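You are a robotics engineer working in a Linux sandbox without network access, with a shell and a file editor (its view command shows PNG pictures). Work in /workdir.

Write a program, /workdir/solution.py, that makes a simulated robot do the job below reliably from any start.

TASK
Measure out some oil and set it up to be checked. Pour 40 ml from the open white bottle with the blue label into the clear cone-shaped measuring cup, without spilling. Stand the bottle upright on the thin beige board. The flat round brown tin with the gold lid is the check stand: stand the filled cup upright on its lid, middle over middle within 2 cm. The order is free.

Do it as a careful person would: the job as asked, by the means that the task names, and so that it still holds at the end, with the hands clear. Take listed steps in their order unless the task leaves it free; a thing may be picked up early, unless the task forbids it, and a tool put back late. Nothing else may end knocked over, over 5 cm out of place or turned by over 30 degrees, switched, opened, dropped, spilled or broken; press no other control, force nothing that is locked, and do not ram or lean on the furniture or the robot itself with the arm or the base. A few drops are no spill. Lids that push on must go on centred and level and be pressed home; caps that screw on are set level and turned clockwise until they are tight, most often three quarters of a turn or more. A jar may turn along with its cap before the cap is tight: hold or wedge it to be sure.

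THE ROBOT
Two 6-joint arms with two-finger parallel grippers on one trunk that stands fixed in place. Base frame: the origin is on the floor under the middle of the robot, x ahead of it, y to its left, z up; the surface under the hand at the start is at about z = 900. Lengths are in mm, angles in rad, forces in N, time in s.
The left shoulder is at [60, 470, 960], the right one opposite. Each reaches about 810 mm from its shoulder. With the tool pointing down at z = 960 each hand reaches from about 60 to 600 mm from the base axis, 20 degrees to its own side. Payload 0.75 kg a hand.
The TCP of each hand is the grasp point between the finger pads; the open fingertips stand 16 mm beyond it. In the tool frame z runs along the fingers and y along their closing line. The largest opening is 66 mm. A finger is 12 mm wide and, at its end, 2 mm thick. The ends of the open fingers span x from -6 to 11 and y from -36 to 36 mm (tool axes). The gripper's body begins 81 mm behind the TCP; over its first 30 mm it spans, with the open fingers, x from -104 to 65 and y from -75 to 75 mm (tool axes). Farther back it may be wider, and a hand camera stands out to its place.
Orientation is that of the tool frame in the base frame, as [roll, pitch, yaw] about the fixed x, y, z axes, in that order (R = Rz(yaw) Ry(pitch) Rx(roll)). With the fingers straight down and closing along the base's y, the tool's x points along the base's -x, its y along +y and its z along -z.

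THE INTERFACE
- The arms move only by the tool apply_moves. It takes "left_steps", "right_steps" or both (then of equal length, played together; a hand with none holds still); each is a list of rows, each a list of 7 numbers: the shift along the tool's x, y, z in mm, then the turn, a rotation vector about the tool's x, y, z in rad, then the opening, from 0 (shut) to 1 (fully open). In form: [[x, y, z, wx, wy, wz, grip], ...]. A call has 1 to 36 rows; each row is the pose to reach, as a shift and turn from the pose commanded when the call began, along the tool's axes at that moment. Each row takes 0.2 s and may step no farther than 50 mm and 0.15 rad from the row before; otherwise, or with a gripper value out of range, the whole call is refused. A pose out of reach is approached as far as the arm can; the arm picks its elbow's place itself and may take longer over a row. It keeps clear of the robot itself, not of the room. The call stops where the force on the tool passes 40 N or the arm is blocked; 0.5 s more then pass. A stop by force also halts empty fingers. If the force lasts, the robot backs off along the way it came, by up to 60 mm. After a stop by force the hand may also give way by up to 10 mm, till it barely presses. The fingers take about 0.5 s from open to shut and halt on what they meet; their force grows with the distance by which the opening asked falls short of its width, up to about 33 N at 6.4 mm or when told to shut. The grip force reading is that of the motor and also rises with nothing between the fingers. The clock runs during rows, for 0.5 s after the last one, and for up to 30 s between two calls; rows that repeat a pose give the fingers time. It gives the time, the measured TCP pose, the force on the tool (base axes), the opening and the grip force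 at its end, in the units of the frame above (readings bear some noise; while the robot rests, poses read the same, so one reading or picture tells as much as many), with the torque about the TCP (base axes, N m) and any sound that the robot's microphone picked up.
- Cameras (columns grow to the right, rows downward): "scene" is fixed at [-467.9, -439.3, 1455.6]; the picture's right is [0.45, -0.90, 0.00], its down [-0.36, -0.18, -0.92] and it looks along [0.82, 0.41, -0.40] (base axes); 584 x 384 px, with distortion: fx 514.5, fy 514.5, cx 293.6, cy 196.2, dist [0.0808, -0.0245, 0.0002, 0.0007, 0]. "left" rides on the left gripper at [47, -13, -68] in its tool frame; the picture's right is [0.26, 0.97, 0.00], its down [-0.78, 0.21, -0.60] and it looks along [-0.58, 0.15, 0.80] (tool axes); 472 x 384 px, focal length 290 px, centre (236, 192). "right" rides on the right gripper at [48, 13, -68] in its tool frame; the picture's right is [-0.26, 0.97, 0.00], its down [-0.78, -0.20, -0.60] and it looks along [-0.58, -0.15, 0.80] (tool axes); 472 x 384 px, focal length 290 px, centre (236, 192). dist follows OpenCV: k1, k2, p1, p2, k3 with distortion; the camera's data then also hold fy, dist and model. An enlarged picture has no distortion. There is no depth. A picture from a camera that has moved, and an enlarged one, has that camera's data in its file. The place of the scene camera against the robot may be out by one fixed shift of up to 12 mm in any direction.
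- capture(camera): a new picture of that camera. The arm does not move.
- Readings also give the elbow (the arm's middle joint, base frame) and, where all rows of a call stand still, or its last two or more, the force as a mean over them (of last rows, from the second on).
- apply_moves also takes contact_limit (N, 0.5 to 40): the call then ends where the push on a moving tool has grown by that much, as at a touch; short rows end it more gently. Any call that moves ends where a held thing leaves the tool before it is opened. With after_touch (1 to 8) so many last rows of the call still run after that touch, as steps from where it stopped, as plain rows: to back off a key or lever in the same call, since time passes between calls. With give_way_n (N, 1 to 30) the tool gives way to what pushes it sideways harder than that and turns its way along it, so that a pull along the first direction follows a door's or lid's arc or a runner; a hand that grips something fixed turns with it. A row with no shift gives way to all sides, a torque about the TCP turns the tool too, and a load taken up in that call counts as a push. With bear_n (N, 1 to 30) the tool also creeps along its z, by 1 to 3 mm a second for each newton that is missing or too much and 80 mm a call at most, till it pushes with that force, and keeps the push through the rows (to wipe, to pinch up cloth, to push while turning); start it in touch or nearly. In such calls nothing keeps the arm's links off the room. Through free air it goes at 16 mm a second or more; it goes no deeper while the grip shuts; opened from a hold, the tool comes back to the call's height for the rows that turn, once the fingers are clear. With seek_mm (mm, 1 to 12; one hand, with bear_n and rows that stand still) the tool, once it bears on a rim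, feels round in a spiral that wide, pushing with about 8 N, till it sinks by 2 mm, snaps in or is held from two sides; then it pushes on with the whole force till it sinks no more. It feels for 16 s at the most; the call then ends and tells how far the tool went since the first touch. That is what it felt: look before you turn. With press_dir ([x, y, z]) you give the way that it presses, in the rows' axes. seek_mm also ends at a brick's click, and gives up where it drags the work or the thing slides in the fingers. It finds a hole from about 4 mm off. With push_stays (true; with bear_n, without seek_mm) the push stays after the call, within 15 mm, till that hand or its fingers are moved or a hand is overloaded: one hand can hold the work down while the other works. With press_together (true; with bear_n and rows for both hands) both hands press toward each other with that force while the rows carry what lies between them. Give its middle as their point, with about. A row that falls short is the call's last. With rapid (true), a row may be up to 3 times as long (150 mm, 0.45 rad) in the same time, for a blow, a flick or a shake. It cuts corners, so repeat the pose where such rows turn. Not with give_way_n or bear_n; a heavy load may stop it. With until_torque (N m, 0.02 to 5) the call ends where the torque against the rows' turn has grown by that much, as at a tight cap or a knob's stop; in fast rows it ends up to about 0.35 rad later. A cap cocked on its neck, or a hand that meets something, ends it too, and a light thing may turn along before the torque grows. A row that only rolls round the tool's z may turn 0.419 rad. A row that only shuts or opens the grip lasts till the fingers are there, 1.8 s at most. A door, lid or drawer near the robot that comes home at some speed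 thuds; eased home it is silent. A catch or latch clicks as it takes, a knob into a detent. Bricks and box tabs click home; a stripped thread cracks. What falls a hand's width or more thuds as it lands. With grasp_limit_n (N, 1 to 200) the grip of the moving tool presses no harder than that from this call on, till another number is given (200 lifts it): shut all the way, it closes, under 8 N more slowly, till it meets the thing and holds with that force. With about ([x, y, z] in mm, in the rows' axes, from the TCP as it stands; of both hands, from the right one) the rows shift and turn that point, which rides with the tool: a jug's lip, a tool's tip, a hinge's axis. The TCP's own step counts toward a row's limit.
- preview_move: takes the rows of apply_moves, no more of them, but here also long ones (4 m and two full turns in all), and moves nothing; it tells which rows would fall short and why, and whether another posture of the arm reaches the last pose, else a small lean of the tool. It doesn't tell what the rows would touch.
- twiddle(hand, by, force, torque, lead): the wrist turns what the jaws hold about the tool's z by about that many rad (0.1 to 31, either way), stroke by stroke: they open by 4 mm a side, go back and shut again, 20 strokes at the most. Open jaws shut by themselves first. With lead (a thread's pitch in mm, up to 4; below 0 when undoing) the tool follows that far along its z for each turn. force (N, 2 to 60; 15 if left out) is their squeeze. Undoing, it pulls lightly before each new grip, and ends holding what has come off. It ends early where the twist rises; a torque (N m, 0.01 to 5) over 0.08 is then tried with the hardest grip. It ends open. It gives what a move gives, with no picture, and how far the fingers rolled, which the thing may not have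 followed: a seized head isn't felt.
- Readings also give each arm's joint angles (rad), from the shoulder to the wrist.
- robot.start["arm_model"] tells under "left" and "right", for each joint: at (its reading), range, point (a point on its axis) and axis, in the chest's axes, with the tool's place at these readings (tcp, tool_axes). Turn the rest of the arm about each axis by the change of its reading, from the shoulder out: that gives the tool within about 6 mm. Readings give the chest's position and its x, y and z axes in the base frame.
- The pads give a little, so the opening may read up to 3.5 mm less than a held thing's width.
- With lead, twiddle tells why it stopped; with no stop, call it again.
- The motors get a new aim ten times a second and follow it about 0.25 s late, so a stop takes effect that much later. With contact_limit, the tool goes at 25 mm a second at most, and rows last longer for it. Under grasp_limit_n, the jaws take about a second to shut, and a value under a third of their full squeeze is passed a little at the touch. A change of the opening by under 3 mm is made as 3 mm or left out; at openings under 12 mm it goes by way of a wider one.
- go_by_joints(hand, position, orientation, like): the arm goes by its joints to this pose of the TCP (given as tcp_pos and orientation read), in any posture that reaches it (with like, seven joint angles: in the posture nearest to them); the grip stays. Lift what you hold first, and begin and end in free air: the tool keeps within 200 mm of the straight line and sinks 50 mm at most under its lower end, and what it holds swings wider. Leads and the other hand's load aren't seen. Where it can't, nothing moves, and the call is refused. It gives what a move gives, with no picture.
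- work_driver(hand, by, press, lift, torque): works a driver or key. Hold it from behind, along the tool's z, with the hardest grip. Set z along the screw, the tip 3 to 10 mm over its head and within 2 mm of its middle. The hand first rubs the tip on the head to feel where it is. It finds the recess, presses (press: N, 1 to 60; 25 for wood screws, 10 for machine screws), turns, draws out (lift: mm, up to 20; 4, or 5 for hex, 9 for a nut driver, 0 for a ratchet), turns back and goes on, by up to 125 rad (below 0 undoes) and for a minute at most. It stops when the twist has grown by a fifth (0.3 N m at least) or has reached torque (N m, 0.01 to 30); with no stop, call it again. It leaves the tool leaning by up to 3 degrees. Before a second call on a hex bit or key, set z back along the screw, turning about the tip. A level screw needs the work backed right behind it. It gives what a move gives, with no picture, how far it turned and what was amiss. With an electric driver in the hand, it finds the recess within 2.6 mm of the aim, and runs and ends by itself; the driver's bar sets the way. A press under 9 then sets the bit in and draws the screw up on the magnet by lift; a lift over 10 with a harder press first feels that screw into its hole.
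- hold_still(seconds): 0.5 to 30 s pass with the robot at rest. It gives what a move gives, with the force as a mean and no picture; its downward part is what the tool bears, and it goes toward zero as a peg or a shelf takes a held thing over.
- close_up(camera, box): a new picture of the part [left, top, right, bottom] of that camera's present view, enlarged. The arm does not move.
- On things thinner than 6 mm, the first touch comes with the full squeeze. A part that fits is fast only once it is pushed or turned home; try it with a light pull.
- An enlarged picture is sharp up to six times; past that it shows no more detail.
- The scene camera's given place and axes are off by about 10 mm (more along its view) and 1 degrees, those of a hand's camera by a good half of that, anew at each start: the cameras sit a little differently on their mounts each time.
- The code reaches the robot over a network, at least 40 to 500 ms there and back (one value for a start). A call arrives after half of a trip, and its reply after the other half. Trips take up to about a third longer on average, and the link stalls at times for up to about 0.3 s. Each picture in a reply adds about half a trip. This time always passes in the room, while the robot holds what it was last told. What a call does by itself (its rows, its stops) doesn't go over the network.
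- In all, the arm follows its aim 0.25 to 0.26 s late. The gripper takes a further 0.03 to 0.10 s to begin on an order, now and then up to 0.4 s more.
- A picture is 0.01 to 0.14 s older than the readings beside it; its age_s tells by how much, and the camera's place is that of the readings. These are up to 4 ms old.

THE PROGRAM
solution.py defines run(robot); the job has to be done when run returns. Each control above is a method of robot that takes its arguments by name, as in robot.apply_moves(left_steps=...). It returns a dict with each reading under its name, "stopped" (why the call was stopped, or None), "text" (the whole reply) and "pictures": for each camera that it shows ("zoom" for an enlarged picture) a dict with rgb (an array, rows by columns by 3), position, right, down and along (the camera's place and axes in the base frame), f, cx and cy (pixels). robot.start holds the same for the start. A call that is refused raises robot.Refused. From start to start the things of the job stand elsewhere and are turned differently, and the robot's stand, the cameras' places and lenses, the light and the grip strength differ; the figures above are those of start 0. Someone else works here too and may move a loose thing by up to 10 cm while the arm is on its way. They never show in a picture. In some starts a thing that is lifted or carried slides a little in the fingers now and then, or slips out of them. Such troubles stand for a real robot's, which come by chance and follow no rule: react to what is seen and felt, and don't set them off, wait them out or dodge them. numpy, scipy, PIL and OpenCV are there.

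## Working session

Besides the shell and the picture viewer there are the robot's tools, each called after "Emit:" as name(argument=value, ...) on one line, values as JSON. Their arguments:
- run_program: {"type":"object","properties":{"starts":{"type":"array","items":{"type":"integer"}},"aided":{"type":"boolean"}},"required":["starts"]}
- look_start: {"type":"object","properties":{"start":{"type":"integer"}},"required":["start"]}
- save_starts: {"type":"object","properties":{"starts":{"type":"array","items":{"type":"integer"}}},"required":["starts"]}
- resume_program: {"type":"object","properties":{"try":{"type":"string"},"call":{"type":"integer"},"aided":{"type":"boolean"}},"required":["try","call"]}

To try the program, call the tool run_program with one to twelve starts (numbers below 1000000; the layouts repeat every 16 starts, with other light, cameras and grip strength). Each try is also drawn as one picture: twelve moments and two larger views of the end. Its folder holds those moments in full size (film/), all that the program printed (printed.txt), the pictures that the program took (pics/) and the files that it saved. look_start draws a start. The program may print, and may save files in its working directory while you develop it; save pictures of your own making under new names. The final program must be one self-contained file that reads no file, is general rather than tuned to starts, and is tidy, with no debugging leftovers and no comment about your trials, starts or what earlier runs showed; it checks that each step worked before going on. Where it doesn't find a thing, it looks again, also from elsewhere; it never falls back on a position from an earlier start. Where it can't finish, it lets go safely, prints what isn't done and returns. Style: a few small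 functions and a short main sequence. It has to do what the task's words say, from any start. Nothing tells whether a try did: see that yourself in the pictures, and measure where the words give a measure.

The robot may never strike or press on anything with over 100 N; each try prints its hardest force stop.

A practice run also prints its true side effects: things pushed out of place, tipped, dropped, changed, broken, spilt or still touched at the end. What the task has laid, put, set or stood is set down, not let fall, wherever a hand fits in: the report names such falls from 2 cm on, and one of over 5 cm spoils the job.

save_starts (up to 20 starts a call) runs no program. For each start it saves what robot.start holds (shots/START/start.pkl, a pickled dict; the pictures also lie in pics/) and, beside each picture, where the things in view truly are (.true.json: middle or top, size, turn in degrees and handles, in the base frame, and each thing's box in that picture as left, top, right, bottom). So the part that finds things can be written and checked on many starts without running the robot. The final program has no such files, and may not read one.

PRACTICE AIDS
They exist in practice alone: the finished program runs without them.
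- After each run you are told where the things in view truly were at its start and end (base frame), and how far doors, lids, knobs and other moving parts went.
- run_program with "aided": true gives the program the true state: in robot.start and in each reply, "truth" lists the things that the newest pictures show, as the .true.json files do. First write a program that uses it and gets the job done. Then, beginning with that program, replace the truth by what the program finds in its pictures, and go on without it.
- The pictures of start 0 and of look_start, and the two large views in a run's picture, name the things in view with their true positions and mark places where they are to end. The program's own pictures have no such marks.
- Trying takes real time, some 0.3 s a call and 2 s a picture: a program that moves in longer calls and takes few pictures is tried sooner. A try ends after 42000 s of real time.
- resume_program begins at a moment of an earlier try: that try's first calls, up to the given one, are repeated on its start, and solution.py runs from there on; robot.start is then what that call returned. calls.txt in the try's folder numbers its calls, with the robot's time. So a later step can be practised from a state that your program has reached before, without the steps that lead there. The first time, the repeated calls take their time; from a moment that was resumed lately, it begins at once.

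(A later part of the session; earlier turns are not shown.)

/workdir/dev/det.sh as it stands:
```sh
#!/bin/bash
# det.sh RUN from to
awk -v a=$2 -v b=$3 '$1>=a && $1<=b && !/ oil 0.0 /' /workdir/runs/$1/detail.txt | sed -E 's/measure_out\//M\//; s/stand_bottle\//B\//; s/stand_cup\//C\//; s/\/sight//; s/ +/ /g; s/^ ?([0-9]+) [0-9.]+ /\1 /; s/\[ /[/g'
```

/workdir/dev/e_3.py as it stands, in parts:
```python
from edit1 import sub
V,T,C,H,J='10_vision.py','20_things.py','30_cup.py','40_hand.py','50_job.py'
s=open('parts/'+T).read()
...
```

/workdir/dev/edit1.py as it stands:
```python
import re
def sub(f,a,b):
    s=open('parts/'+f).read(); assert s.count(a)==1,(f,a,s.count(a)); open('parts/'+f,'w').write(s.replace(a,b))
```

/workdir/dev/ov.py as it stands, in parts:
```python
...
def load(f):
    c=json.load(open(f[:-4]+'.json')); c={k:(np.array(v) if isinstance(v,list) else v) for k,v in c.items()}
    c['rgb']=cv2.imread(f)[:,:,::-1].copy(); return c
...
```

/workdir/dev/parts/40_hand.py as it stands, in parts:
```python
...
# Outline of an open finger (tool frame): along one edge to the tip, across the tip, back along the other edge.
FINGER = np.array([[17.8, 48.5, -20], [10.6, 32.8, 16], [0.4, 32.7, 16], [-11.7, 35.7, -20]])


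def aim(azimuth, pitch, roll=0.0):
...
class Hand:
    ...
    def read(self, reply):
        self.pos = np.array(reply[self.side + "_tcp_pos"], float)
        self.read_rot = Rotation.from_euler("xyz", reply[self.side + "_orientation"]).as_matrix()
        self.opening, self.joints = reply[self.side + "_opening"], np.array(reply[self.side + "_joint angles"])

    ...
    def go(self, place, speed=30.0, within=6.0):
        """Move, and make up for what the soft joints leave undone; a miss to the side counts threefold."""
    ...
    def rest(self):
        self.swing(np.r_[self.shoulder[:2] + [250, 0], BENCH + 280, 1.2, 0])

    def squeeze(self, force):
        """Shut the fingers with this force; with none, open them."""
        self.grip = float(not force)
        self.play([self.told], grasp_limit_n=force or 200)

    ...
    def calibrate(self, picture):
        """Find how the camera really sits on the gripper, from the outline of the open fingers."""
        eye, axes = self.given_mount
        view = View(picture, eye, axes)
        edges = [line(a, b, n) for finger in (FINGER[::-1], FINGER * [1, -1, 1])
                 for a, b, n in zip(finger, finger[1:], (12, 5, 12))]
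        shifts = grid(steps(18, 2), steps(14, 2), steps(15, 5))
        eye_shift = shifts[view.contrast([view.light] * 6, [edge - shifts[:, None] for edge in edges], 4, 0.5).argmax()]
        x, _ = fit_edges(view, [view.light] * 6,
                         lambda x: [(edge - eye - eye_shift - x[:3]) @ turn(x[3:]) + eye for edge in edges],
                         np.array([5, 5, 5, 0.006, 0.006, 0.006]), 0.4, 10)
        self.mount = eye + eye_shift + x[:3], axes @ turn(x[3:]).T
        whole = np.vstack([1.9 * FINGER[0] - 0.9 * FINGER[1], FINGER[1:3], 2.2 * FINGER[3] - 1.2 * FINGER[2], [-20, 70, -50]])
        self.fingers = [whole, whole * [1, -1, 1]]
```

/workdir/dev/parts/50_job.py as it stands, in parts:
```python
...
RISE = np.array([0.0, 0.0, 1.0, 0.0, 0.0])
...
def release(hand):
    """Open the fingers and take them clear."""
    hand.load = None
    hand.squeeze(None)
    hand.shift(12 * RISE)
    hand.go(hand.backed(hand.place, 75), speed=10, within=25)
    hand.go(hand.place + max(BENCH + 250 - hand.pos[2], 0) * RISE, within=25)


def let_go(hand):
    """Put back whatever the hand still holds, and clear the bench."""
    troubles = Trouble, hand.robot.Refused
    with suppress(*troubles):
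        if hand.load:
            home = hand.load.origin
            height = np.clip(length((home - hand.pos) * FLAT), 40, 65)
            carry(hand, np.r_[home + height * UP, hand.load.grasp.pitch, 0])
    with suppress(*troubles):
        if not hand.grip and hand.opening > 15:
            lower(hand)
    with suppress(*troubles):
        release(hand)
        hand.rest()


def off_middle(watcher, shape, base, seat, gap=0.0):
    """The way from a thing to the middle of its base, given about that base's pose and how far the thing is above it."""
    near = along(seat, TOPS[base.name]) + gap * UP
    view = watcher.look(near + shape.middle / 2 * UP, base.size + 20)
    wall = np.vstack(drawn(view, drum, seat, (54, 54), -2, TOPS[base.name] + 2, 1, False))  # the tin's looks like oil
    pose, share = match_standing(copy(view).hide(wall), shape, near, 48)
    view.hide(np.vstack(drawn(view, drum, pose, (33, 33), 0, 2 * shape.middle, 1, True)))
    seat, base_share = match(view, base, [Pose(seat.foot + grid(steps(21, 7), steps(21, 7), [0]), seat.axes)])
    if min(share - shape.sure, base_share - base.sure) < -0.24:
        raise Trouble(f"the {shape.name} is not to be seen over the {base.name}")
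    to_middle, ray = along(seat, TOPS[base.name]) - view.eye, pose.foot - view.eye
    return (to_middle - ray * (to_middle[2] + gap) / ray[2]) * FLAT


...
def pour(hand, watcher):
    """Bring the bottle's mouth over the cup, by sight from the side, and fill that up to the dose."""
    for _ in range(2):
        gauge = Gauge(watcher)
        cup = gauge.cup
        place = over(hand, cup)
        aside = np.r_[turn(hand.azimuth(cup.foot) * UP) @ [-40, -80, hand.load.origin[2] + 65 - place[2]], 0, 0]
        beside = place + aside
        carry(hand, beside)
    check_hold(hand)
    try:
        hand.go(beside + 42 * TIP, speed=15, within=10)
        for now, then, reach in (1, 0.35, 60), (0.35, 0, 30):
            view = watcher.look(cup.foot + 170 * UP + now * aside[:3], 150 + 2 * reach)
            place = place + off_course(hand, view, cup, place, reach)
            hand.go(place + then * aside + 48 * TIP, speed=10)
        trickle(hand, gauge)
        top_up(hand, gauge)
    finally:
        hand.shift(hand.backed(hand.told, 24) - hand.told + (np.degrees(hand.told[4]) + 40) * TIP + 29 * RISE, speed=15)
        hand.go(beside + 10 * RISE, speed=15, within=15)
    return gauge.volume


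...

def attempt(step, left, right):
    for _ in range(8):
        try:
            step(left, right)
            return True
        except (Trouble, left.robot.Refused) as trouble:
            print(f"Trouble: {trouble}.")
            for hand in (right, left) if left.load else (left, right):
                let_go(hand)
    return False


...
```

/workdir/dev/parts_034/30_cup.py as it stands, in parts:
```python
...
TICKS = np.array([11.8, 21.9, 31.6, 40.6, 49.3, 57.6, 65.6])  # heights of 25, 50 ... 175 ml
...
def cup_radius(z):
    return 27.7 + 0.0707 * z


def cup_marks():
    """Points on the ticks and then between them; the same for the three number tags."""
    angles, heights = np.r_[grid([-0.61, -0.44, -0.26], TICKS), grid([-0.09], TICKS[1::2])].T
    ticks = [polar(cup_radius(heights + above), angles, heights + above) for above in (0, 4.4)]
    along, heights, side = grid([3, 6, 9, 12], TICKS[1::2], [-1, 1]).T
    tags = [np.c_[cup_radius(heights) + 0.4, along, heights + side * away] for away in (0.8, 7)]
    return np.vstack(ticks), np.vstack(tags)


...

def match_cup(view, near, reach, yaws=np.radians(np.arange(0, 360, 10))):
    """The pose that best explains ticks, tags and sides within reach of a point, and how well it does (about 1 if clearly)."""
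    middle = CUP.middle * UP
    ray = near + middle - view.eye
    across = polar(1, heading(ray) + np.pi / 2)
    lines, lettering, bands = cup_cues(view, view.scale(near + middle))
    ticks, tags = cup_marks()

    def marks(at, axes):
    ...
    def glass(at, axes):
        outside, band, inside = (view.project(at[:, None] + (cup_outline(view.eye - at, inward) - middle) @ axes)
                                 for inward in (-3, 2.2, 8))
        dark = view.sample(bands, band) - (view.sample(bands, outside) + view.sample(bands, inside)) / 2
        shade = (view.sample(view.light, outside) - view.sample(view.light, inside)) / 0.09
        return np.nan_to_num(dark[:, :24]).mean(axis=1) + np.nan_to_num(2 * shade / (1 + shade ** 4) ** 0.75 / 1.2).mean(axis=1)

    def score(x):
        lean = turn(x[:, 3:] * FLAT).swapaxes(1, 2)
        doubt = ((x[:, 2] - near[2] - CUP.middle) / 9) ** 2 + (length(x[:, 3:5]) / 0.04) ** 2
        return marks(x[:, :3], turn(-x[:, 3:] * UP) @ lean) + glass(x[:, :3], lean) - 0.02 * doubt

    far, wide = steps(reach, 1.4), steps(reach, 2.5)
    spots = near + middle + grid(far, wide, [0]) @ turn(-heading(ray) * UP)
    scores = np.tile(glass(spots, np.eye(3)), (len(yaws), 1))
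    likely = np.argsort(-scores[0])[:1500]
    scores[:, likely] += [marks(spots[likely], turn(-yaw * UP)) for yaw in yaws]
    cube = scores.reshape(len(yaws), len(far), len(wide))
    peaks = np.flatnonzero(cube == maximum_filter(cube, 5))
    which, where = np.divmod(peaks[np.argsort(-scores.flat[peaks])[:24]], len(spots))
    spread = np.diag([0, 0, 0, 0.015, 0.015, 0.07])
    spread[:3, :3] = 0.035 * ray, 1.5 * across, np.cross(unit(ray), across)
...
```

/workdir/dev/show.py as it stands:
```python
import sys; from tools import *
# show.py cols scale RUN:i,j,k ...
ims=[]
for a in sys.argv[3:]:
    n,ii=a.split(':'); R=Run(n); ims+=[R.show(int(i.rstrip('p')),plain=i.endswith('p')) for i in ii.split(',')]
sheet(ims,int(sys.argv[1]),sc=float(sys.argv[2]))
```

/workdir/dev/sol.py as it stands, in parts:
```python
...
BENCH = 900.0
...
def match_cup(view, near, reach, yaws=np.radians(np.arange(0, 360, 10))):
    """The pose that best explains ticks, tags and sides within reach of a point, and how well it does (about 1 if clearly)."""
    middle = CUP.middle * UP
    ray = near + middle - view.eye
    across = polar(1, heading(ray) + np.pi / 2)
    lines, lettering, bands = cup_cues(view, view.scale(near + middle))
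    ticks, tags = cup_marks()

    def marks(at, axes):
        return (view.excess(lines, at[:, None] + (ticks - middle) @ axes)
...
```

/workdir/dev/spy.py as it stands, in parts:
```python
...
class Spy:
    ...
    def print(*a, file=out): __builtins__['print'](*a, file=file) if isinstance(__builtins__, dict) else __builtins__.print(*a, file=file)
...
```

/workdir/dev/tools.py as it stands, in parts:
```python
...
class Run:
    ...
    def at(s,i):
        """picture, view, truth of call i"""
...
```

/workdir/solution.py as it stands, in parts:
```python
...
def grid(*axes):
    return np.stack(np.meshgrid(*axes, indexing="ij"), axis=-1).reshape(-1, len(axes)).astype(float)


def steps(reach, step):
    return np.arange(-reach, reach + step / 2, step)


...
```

View /workdir/runs/035_start93/film.png

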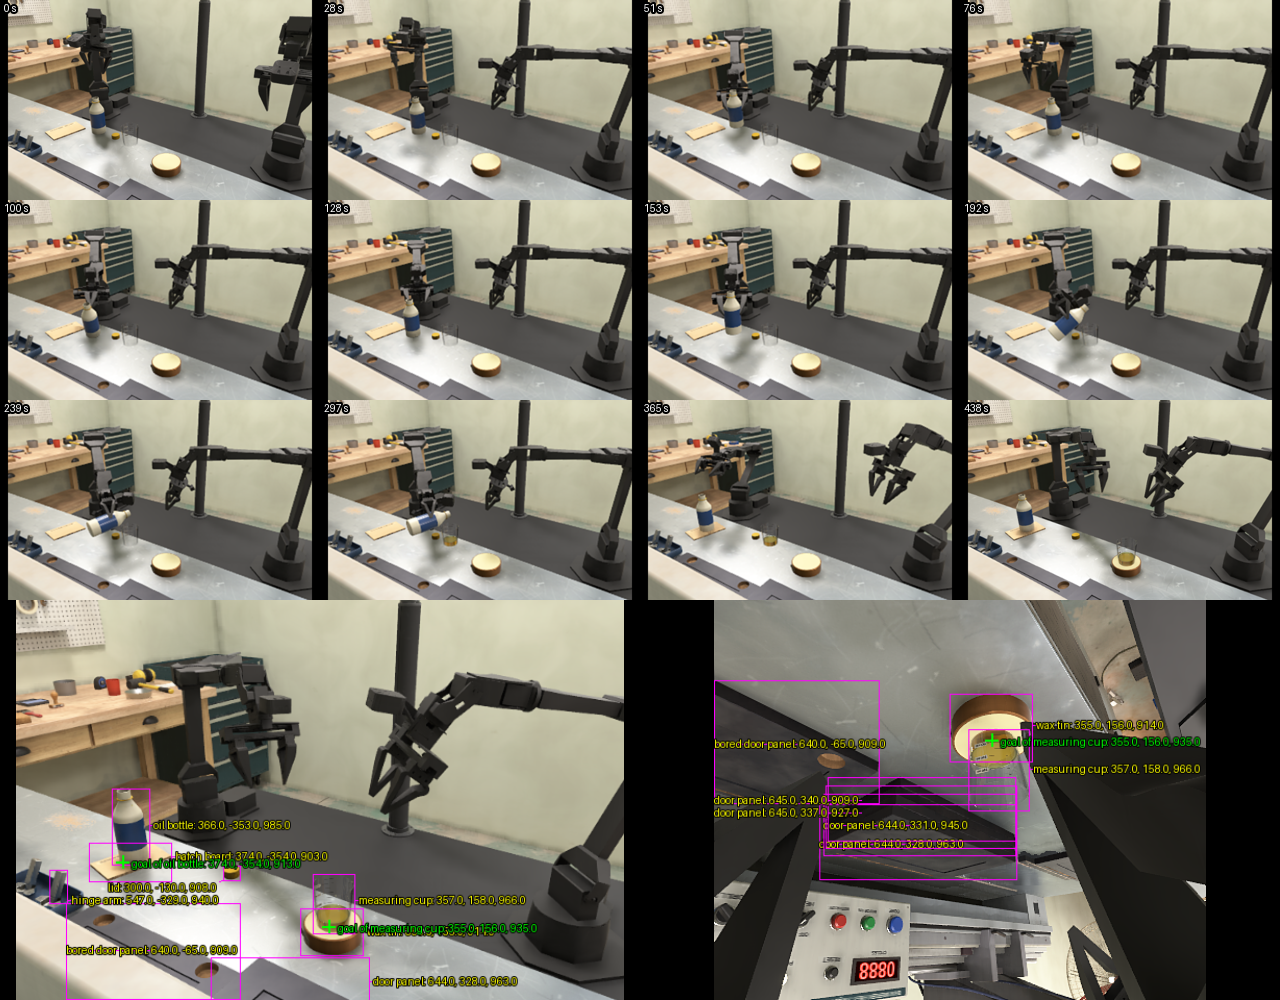

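```bash
cd /workdir/dev; ./det.sh 035_start93 25 75 | cut -c1-150; python - <<'E'
from tools import *
np.set_printoptions(precision=1,suppress=True)
R=Run('035_start93')
for i in list(range(35,43))+list(range(62,75)):
    e=R.log[i]; r=e['r']; t={x['name']:x for x in r.get('truth',[])}.get('oil bottle')
    print(i,e['call'][:5],e['tag'][-26:],r.get('right_tcp_pos'),r.get('right_opening'),np.degrees(e['told'][3]).round() if 'told' in e else '', t and (t['centre'],t['tilt']), r.get('stopped') or '')
E
python show.py 3 0.8 035_start93:63,67
```

```text
26 M/take bottle 0.90 [317.2 -247.3 905.5] err [16.2 -20.3 5.5] tilt 1.1
28 M/take bottle 0.88 [314.8 -244.7 904.9] err [13.8 -17.7 4.9] tilt 1.0
32 M/take/check_hold bottle 0.75 [315.1 -245.4 936.4] err [9.1 -15.4 6.4] tilt 1.3
34 M/pour/find cup 0.84 [296.5 -51.3 911.5] err [-2.5 -0.3 11.5] tilt 0.6
35 M/pour cup 1.00 [298.5 -56.8 908.2] err [-0.5 -5.8 8.2] tilt 0.3
38 Trouble: the bottle has slipped out of the fingers.
48 M/find board 1.00 [372.2 -350.8 901.5] err [-1.8 3.2 1.5] tilt 2.0
50 M/find cup 0.85 [296.3 -52.6 913. ] err [-2.7 -1.6 13. ] tilt 0.1
52 M/take/find bottle 0.90 [305.7 -230.3 902. ] err [-11.3 3.7 2. ] tilt 0.5
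54 M/take bottle 0.98 [320.1 -259.3 902.7] err [3.1 -25.3 2.7] tilt 4.3
56 M/take bottle 1.00 [332.4 -256.1 907.4] err [15.4 -22.1 7.4] tilt 1.3
58 M/take bottle 0.92 [332.4 -255.6 905.8] err [15.4 -21.6 5.8] tilt 0.7
60 M/take bottle 0.88 [331.5 -256.7 904.9] err [14.5 -22.7 4.9] tilt 1.2
62 M/take bottle 0.87 [330. -253.9 904.1] err [13. -19.9 4.1] tilt 0.2
67 M/take/check_hold bottle 0.15 [341.1 -249.7 986.5] err [-14.9 -31.7 91.5] tilt 3.1
67 Trouble: the bottle has slipped.
73 SHORT let_go/release/go ["right hand out of reach, approached as far as the arm can: row 1 (row 1: the arm can't take that pose from this posture; 
35 close measure_out/pour None None  ([307.0, -230.0, 1011.0], 1) 
36 close measure_out/pour None None  ([307.0, -230.0, 1011.0], 1) 
37 apply measure_out/pour/carry/go [316.5, -245.2, 1054.8] 55.1 11.0 ([310.0, -232.0, 1043.0], 2) 
38 apply measure_out/pour/carry/go [319.7, -245.9, 1063.4] 0.0 11.0 ([322.0, -219.0, 982.0], 10) stopped in row 1 (right hand): the held thing left the tool; the commanded pose is now the measured one
39 apply let_go/release/squeeze [319.6, -245.7, 1063.5] 0.0 68.0 ([322.0, -219.0, 982.0], 10) stopped in row 1 (right hand): the held thing left the tool; the commanded pose is now the measured one
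40 apply let_go/release/squeeze [319.5, -245.6, 1063.1] 65.8 11.0 ([312.0, -208.0, 982.0], 16) 
41 apply let_go/release [320.2, -245.6, 1068.4] 65.8 11.0 ([318.0, -234.0, 979.0], 1) 
42 apply let_go/release/go [264.7, -293.2, 1096.4] 65.8 11.0 ([317.0, -234.0, 979.0], 0) 
62 close measure_out/take/sight None None  ([317.0, -234.0, 979.0], 0) 
63 apply measure_out/take/go [329.5, -253.1, 988.8] 65.8 11.0 ([317.0, -234.0, 979.0], 0) 
64 apply measure_out/take/squeeze [330.1, -251.4, 989.5] 54.8 11.0 ([318.0, -234.0, 979.0], 0) 
65 apply measure_out/take/go [330.8, -251.5, 1017.7] 54.8 11.0 ([321.0, -237.0, 1007.0], 2) 
66 apply measure_out/take/go [330.9, -251.4, 1029.7] 55.7 10.0 ([321.0, -237.0, 1018.0], 2) 
67 captu easure_out/take/check_hold None None  ([356.0, -218.0, 982.0], 19) 
68 apply let_go/release/squeeze [330.9, -251.1, 1034.7] 0.0 68.0 ([349.0, -216.0, 982.0], 15) stopped in row 1 (right hand): the held thing left the tool; the commanded pose is now the measured one
69 apply let_go/carry/go [330.6, -251.0, 1033.9] 0.0 10.0 ([350.0, -217.0, 982.0], 15) 
70 apply let_go/release/squeeze [330.2, -250.8, 1033.4] 65.8 10.0 ([367.0, -238.0, 980.0], 26) 
71 apply let_go/release [328.8, -252.0, 1038.1] 65.8 10.0 ([362.0, -239.0, 981.0], 23) 
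72 apply let_go/release/go [274.8, -296.2, 1067.5] 65.8 10.0 ([331.0, -229.0, 979.0], 0) 
73 apply let_go/release/go [273.6, -298.2, 1070.5] 65.8 13.0 ([331.0, -229.0, 979.0], 0) 
74 go_by let_go/release/go/swing [274.7, -297.8, 1148.2] 65.8 10.0 ([331.0, -229.0, 979.0], 0) Traceback (most recent call last):
  File "/workdir/dev/show.py", line 5, in <module>
    n,ii=a.split(':'); R=Run(n); ims+=[R.show(int(i.rstrip('p')),plain=i.endswith('p')) for i in ii.split(',')]
                                       ~~~~~~^^^^^^^^^^^^^^^^^^^^^^^^^^^^^^^^^^^^^^^^^^
  File "/workdir/dev/tools.py", line 62, in show
    pic,v,T=s.at(i); im=canvas(pic,None,sc); e=s.log[i]
            ~~~~^^^
  File "/workdir/dev/tools.py", line 58, in at
    e=s.log[i]; pic=list(e['r']['pictures'].values())[0]; s.hand=s.H[e['kw']['camera']]
                    ~~~~~~~~~~~~~~~~~~~~~~~~~~~~~~~~~^^^
IndexError: list index out of range
```

View /workdir/dev/v.png

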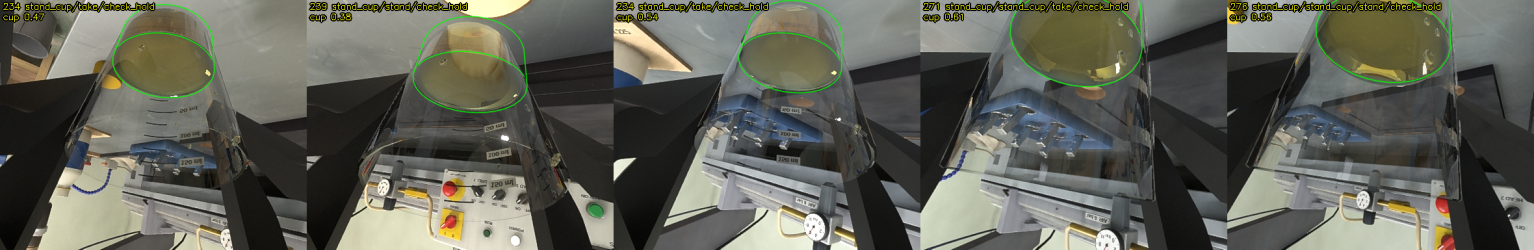

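```bash
cd /workdir/dev; python - <<'E'
from edit1 import sub
sub('50_job.py','''    """Open the fingers and take them clear."""
    hand.load = None
    hand.squeeze(None)
''','''    """Open the fingers and take them clear. Empty ones open last: what has slipped out may lean on them."""
    hand.load = None
    if hand.opening > 15:
        hand.squeeze(None)
''')
sub('50_job.py','''    hand.go(hand.place + max(BENCH + 250 - hand.pos[2], 0) * RISE, within=25)
''','''    hand.go(hand.place + max(BENCH + 250 - hand.pos[2], 0) * RISE, within=25)
    hand.squeeze(None)
''')
sub('50_job.py','''    with suppress(*troubles):
        release(hand)
        hand.rest()
''','''    for _ in range(2):
        with suppress(*troubles):
            release(hand)
            hand.rest()
            break
''')
E
grep -h Trouble ../runs/02[5-9]_*/printed.txt ../runs/03*_*/printed.txt | sed -E 's/^[0-9]+ //' | cut -c1-90 | sort | uniq -c | sort -rn; grep -l "slipped" ../runs/02[5-9]_*/printed.txt ../runs/03*_*/printed.txt | wc -l; ls -d ../runs/02[5-9]_* ../runs/03*_* | wc -l
cat > slips.py <<'E'
import sys,glob,os; from tools import *
for d in sorted(glob.glob('/workdir/runs/02[2-9]_*')+glob.glob('/workdir/runs/0[3-9]*_*')):
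    if not os.path.exists(d+'/log.pkl') or not os.path.exists(d+'/printed.txt'): continue
    L=[l for l in open(d+'/printed.txt') if 'slipped' in l]
    if not L: continue
    log=pickle.load(open(d+'/log.pkl','rb'))
    for l in L:
        i=int(l.split()[0]); n='oil bottle' if 'bottle' in l else 'measuring cup'; side='right' if 'bottle' in l else 'left'
        s=[]
        for j in range(i-2,min(i+9,len(log))):
            t={x['name']:x for x in log[j]['r'].get('truth',[])}.get(n); op=log[j]['r'].get(side+'_opening')
            if t: s.append(f"{t['centre'][2]:.0f}/{t['tilt']}"+(f"/{op:.0f}" if op is not None else ''))
        print(os.path.basename(d),i,n[-6:],log[i]['tag'][-16:],' '.join(s))
E
python slips.py | cut -c1-190
```

```text
     23 Trouble: the cup is not to be seen.
      9 Trouble: the bottle has slipped.
      6 Trouble: the bottle is not to be seen.
      5 Trouble: the bottle is not to be seen over the board.
      4 Trouble: the cup is not to be seen over the tin.
      4 Trouble: the bottle has slipped out of the fingers.
      4 Trouble: it found no way there; nothing moved.
      3 Trouble: the board is no longer where it was.
      2 Trouble: the cup has slipped.
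      2 Trouble: the bottle is no longer where it was.
      1 Trouble: the right arm stopped in row 4 (right hand): the force on the tool passed its lim
      1 Trouble: the right arm does not reach.
      1 Trouble: the fingers missed the bottle.
      1 Trouble: the cup is no longer where it was.
      1 Trouble: the bottle stands off the middle of the board.
      1 Trouble: the board is not to be seen.
14
58
022_start10 37 bottle /take/check_hold 980/2/26 980/2/26 980/2 980/2/26 980/2/26 980/2/26 980/2/26 979/0/66 979/0/66 979/0/66 979/0/66
022_start10 102 bottle /take/check_hold 980/4/57 999/6/55 999/6 1000/6/55 1001/6/55 1002/6/55 1003/6/55 1004/6/55 1005/6/55 1009/7/55 1009/8/55
024_start10 37 bottle /take/check_hold 979/1/55 999/2/55 999/2 1000/2/55 1002/2/55 1002/2/55 1003/3/55 1007/3/55 1006/3/55 1004/3/55 1004/3/55
024_start26 40 bottle ut/pour/carry/go 1022/0 1024/3/54 980/3/22 980/3/22 980/3/22 980/3/22 980/3/22 981/3/22 980/3/22 980/3/22 980/3/22
024_start26 198 bottle /take/check_hold 992/2/55 1019/1/56 979/0 980/3/24 980/3/24 980/3/24 980/3/24 980/3/24 981/3/24 981/3/24 980/3/24
025_start12 35 bottle /take/check_hold 980/5/57 995/6/55 995/6 996/6/55 997/6/55 998/6/55 998/6/55 1003/8/55 998/7/55 998/7/55 999/8/55
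025_start14 34 bottle /take/check_hold 998/3/55 1005/0/56 979/0 979/1/24 980/2/24 980/2/24 980/2/24 980/2/24 980/2/24 980/2/24 980/2/24
025_start58 35 bottle /take/check_hold 980/2/57 1000/3/55 1000/3 1001/3/55 1003/3/55 1003/3/55 1004/3/55 1007/4/55 1004/4/55 1004/4/55 1004/4/55
026_start14 33 bottle sure_out/take/go 979/0/55 998/2/55 979/1/41 980/1/41 980/1/41 981/1/41 981/1/41 982/1/41 984/2/41 986/2/41 985/3/41
026_start52 187 bottle stand/check_hold 1075/16/50 1054/15/50 1053/15 1053/15/50 1053/15/50 1052/15/50 1052/15/50 1051/15/50 1047/13/50 1037/14/50 1035/14/50
027_start54 239 ng cup stand/check_hold 1055/20/60 1051/22/59 1052/23 1052/24/58 1053/24/58 1053/24/58 1053/24/58 1053/24/58 1054/26/58 1007/26/58 1005/26/58
027_start55 239 ng cup stand/check_hold 1041/19/61 1037/19/61 1037/19 1037/19/61 1037/19/61 1036/19/61 1036/19/61 1036/19/61 1036/20/61 989/22/61 987/22/61
030_start64 186 bottle stand/check_hold 1084/2/53 1064/1/53 1063/1 1063/1/53 1062/1/53 1062/1/53 1062/1/53 1061/1/53 1059/1/53 1034/2/53 1033/1/53
031_start67 238 bottle e/stand/carry/go 1018/0/55 1019/0 987/2/22 987/2/22 987/2/22 986/2/22 986/2/22 986/2/22 986/2/22 985/3/22 981/3/22
032_start66 34 bottle /take/check_hold 980/2/55 995/3/55 995/3 997/4/55 997/4/55 998/4/55 998/4/55 999/4/55 1000/4/55 1000/4/55 1000/5/55
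033_start72 166 bottle stand/check_hold 1081/8/53 1065/7/53 1065/7 1065/7/53 1065/7/53 1065/7/53 1064/7/53 1064/7/53 1061/6/53 1034/6/53 1031/6/53
033_start77 37 bottle ut/pour/carry/go 1011/1 1011/1 981/2/26 981/2/26 981/2/26 980/2/26 980/2/26 980/2/26 980/2/26 980/2/26 980/3/26
034_start79 182 bottle stand/check_hold 1046/7/53 1048/8/53 1048/8 1049/8/53 1049/8/53 1050/8/53 1050/8/53 1051/8/53 1053/9/53 1031/7/53 1027/7/53
035_start93 38 bottle ut/pour/carry/go 1011/1 1043/2/55 982/10/0 982/10/0 982/16/66 979/1/66 979/0/66 979/0/66 979/0/66 979/0/66 979/0/66
035_start93 67 bottle /take/check_hold 1007/2/55 1018/2/56 982/19 982/15/0 982/15/0 980/26/66 981/23/66 979/0/66 979/0/66 979/0/66 979/0/66
```

```bash
cd /workdir/runs; grep -c "not to be seen\|no way" 02[5-9]_*/printed.txt 03*_*/printed.txt | grep -v ":0"; cat 030_start59/printed.txt 031_start62/printed.txt | cut -c1-120 | head -30
```

```text
025_start49/printed.txt:1
025_start50/printed.txt:5
026_start49/printed.txt:6
027_start57/printed.txt:1
030_start59/printed.txt:2
030_start64/printed.txt:8
031_start61/printed.txt:8
031_start64/printed.txt:8
033_start75/printed.txt:1
033_start77/printed.txt:3
179 Trouble: the right arm stopped in row 4 (right hand): the force on the tool passed its limit at 40 N (the readings a
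306 Trouble: the cup is not to be seen.
414 Trouble: the cup is not to be seen.
496 The cup holds 41 ml.
559 The bottle stands on the board, 7 mm from its middle.
176 The cup holds 40 ml.
245 The bottle stands on the board, 5 mm from its middle.
301 The cup stands on the tin, 4 mm from its middle.
301 JOB DONE; emptying the cup to measure it
```

```bash
cd /workdir/runs; for r in 031_start61 031_start64 030_start64; do echo $r; cut -c1-110 $r/printed.txt | head -7; done
```

```text
031_start61
164 The cup holds 39 ml.
191 The bottle stands on the board, 5 mm from its middle.
248 The cup stands on the tin, 2 mm from its middle.
248 JOB DONE; emptying the cup to measure it
271 SHORT stand_cup ["left hand out of reach, approached as far as the arm can: row 1 (row 1: the arm can't ta
271 Trouble: it found no way there; nothing moved.
304 SHORT let_go/release/go ["left hand out of reach, approached as far as the arm can: row 1 (row 1: the arm 
031_start64
175 The cup holds 40 ml.
219 The bottle stands on the board, 3 mm from its middle.
277 The cup stands on the tin, 5 mm from its middle.
277 JOB DONE; emptying the cup to measure it
300 SHORT stand_cup ["left hand out of reach, approached as far as the arm can: row 1 (row 1: the arm can't ta
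300 Trouble: it found no way there; nothing moved.
385 Trouble: the cup is not to be seen.
030_start64
183 The cup holds 40 ml.
186 Trouble: the bottle has slipped.
283 The bottle stands on the board, 2 mm from its middle.
302 SHORT stand_cup/go ['left hand out of reach, approached as far as the arm can: row 6 (row 6: the arm is st
302 Trouble: it found no way there; nothing moved.
381 Trouble: the cup is not to be seen.
437 Trouble: the cup is not to be seen.
```

```bash
cd /workdir/dev; python - <<'E'
from edit1 import sub
sub('30_cup.py','''def match_cup(view, near, reach, yaws=np.radians(np.arange(0, 360, 10))):''','''def match_cup(view, near, reach):''')
sub('30_cup.py','''    far, wide = steps(reach, 1.4), steps(reach, 2.5)
''','''    far, wide, yaws = steps(reach, 1.4), steps(reach, 2.5), np.radians(np.arange(0, 360, 10))
''')
sub('30_cup.py','''        return np.nan_to_num(dark[:, :24]).mean(axis=1) + np.nan_to_num(2 * shade / (1 + shade ** 4) ** 0.75 / 1.2).mean(axis=1)
''','''        slightly_shaded = shade / (1 + shade ** 4) ** 0.75 / 0.6
        return np.nan_to_num(dark[:, :24]).mean(axis=1) + np.nan_to_num(slightly_shaded).mean(axis=1)
''')
sub('30_cup.py','''    along, heights, side = grid([3, 6, 9, 12], TICKS[1::2], [-1, 1]).T
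    tags = [np.c_[cup_radius(heights) + 0.4, along, heights + side * away] for away in (0.8, 7)]''','''    across, heights, side = grid([3, 6, 9, 12], TICKS[1::2], [-1, 1]).T
    tags = [np.c_[cup_radius(heights) + 0.4, across, heights + side * away] for away in (0.8, 7)]''')
sub('50_job.py','''  # the tin's looks like oil''','''  # a brown wall looks like oil''')
sub('50_job.py','''def attempt(step, left, right):
''','''def attempt(step, left, right):
    """Try the step, clearing the hands after each trouble. Tells whether it got done."""
''')
E
./build.sh; cp -r parts parts_036; cd ..; python -m pyflakes solution.py 2>&1 | head; python -m py_compile solution.py && echo ok; awk 'length>125{print FILENAME": "FNR": "length}' solution.py; grep -n "#" solution.py | grep -v -- "-----" | sed -E 's/^([0-9]+):.*#/\1 #/'; grep -n "open(\|truth\|pickle\|print(" solution.py | cut -c1-120; wc -l solution.py; md5sum solution.py
```

```text
python3.13: No module named pyflakes
ok
solution.py: 339: 127
solution.py: 605: 126
165 # An outline is given in the thing's own frame, for an eye at a given place, with the warmer colour on its left.
265 # an outline that has run far has shrunk or swollen onto something else
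293 # heights of 25, 50 ... 175 ml
430 # A place is [x, y, z, pitch, roll]: the fingers always point away from the shoulder, which keeps the wrist calm.
432 # Outline of an open finger (tool frame): along one edge to the tip, across the tip, back along the other edge.
620 # oil may by now hide some of its marks
664 # the pose is in the tool's frame
692 # if new grips look no better, tags or glare are in the way
705 # flatter fingers reach farther
777 # a brown wall looks like oil
806 # by less than that the two arms may simply disagree
824:    print(f"The {shape.name} stands on the {base.name}, {length(miss):.0f} mm from its middle.")
934:    print(f"The cup holds {pour(right, left):.0f} ml.")
959:            print(f"Trouble: {trouble}.")
973:        print(f"Not done: {step.__doc__}.")
973 solution.py
013875557e02e472149699af582d1465  solution.py
```

```bash
cd /workdir/dev; python - <<'E'
from edit1 import sub
sub('30_cup.py','''    """The pose that best explains ticks, tags and sides within reach of a point, and how well it does (about 1 if clearly)."""''','''    """The pose that best explains ticks, tags and sides within reach of a point, and a score (about 1 if clear)."""''')
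sub('40_hand.py','''        whole = np.vstack([1.9 * FINGER[0] - 0.9 * FINGER[1], FINGER[1:3], 2.2 * FINGER[3] - 1.2 * FINGER[2], [-20, 70, -50]])
        self.fingers = [whole, whole * [1, -1, 1]]''','''        self.fingers = [WHOLE_FINGER, WHOLE_FINGER * [1, -1, 1]]''')
sub('40_hand.py','''[-11.7, 35.7, -20]])
''','''[-11.7, 35.7, -20]])
WHOLE_FINGER = np.vstack([1.9 * FINGER[0] - 0.9 * FINGER[1], FINGER[1:3], 2.2 * FINGER[3] - 1.2 * FINGER[2], [-20, 70, -50]])
''')
E
./build.sh; rm -r parts_036; cp -r parts parts_036; python - <<'E'
from tools import *
import sol
R=Run('035_start93'); pic,v,T=R.at(34); print(R.log[34]['fits'][0][2], sol.match_cup(v,np.array([299.,-51,900]),45)[1])
import symtable,builtins
src=open('/workdir/solution.py').read(); top=symtable.symtable(src,'s','exec'); known={s.get_name() for s in top.get_symbols() if s.is_assigned() or s.is_imported() or s.is_namespace()}|set(dir(builtins)); used=set()
def walk(t):
    for s in t.get_symbols():
        if s.is_referenced() and (s.is_global() or t is top): used.add(s.get_name())
    for c in t.get_children(): walk(c)
walk(top); print('undefined',used-known,'unused',known-used-set(dir(builtins)))
E
md5sum ../solution.py
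```

```text
0.8418167132555847 0.8264663122886018
undefined set() unused {'run'}
6f8bb0637c5449722a19554c0c81195b  ../solution.py
```

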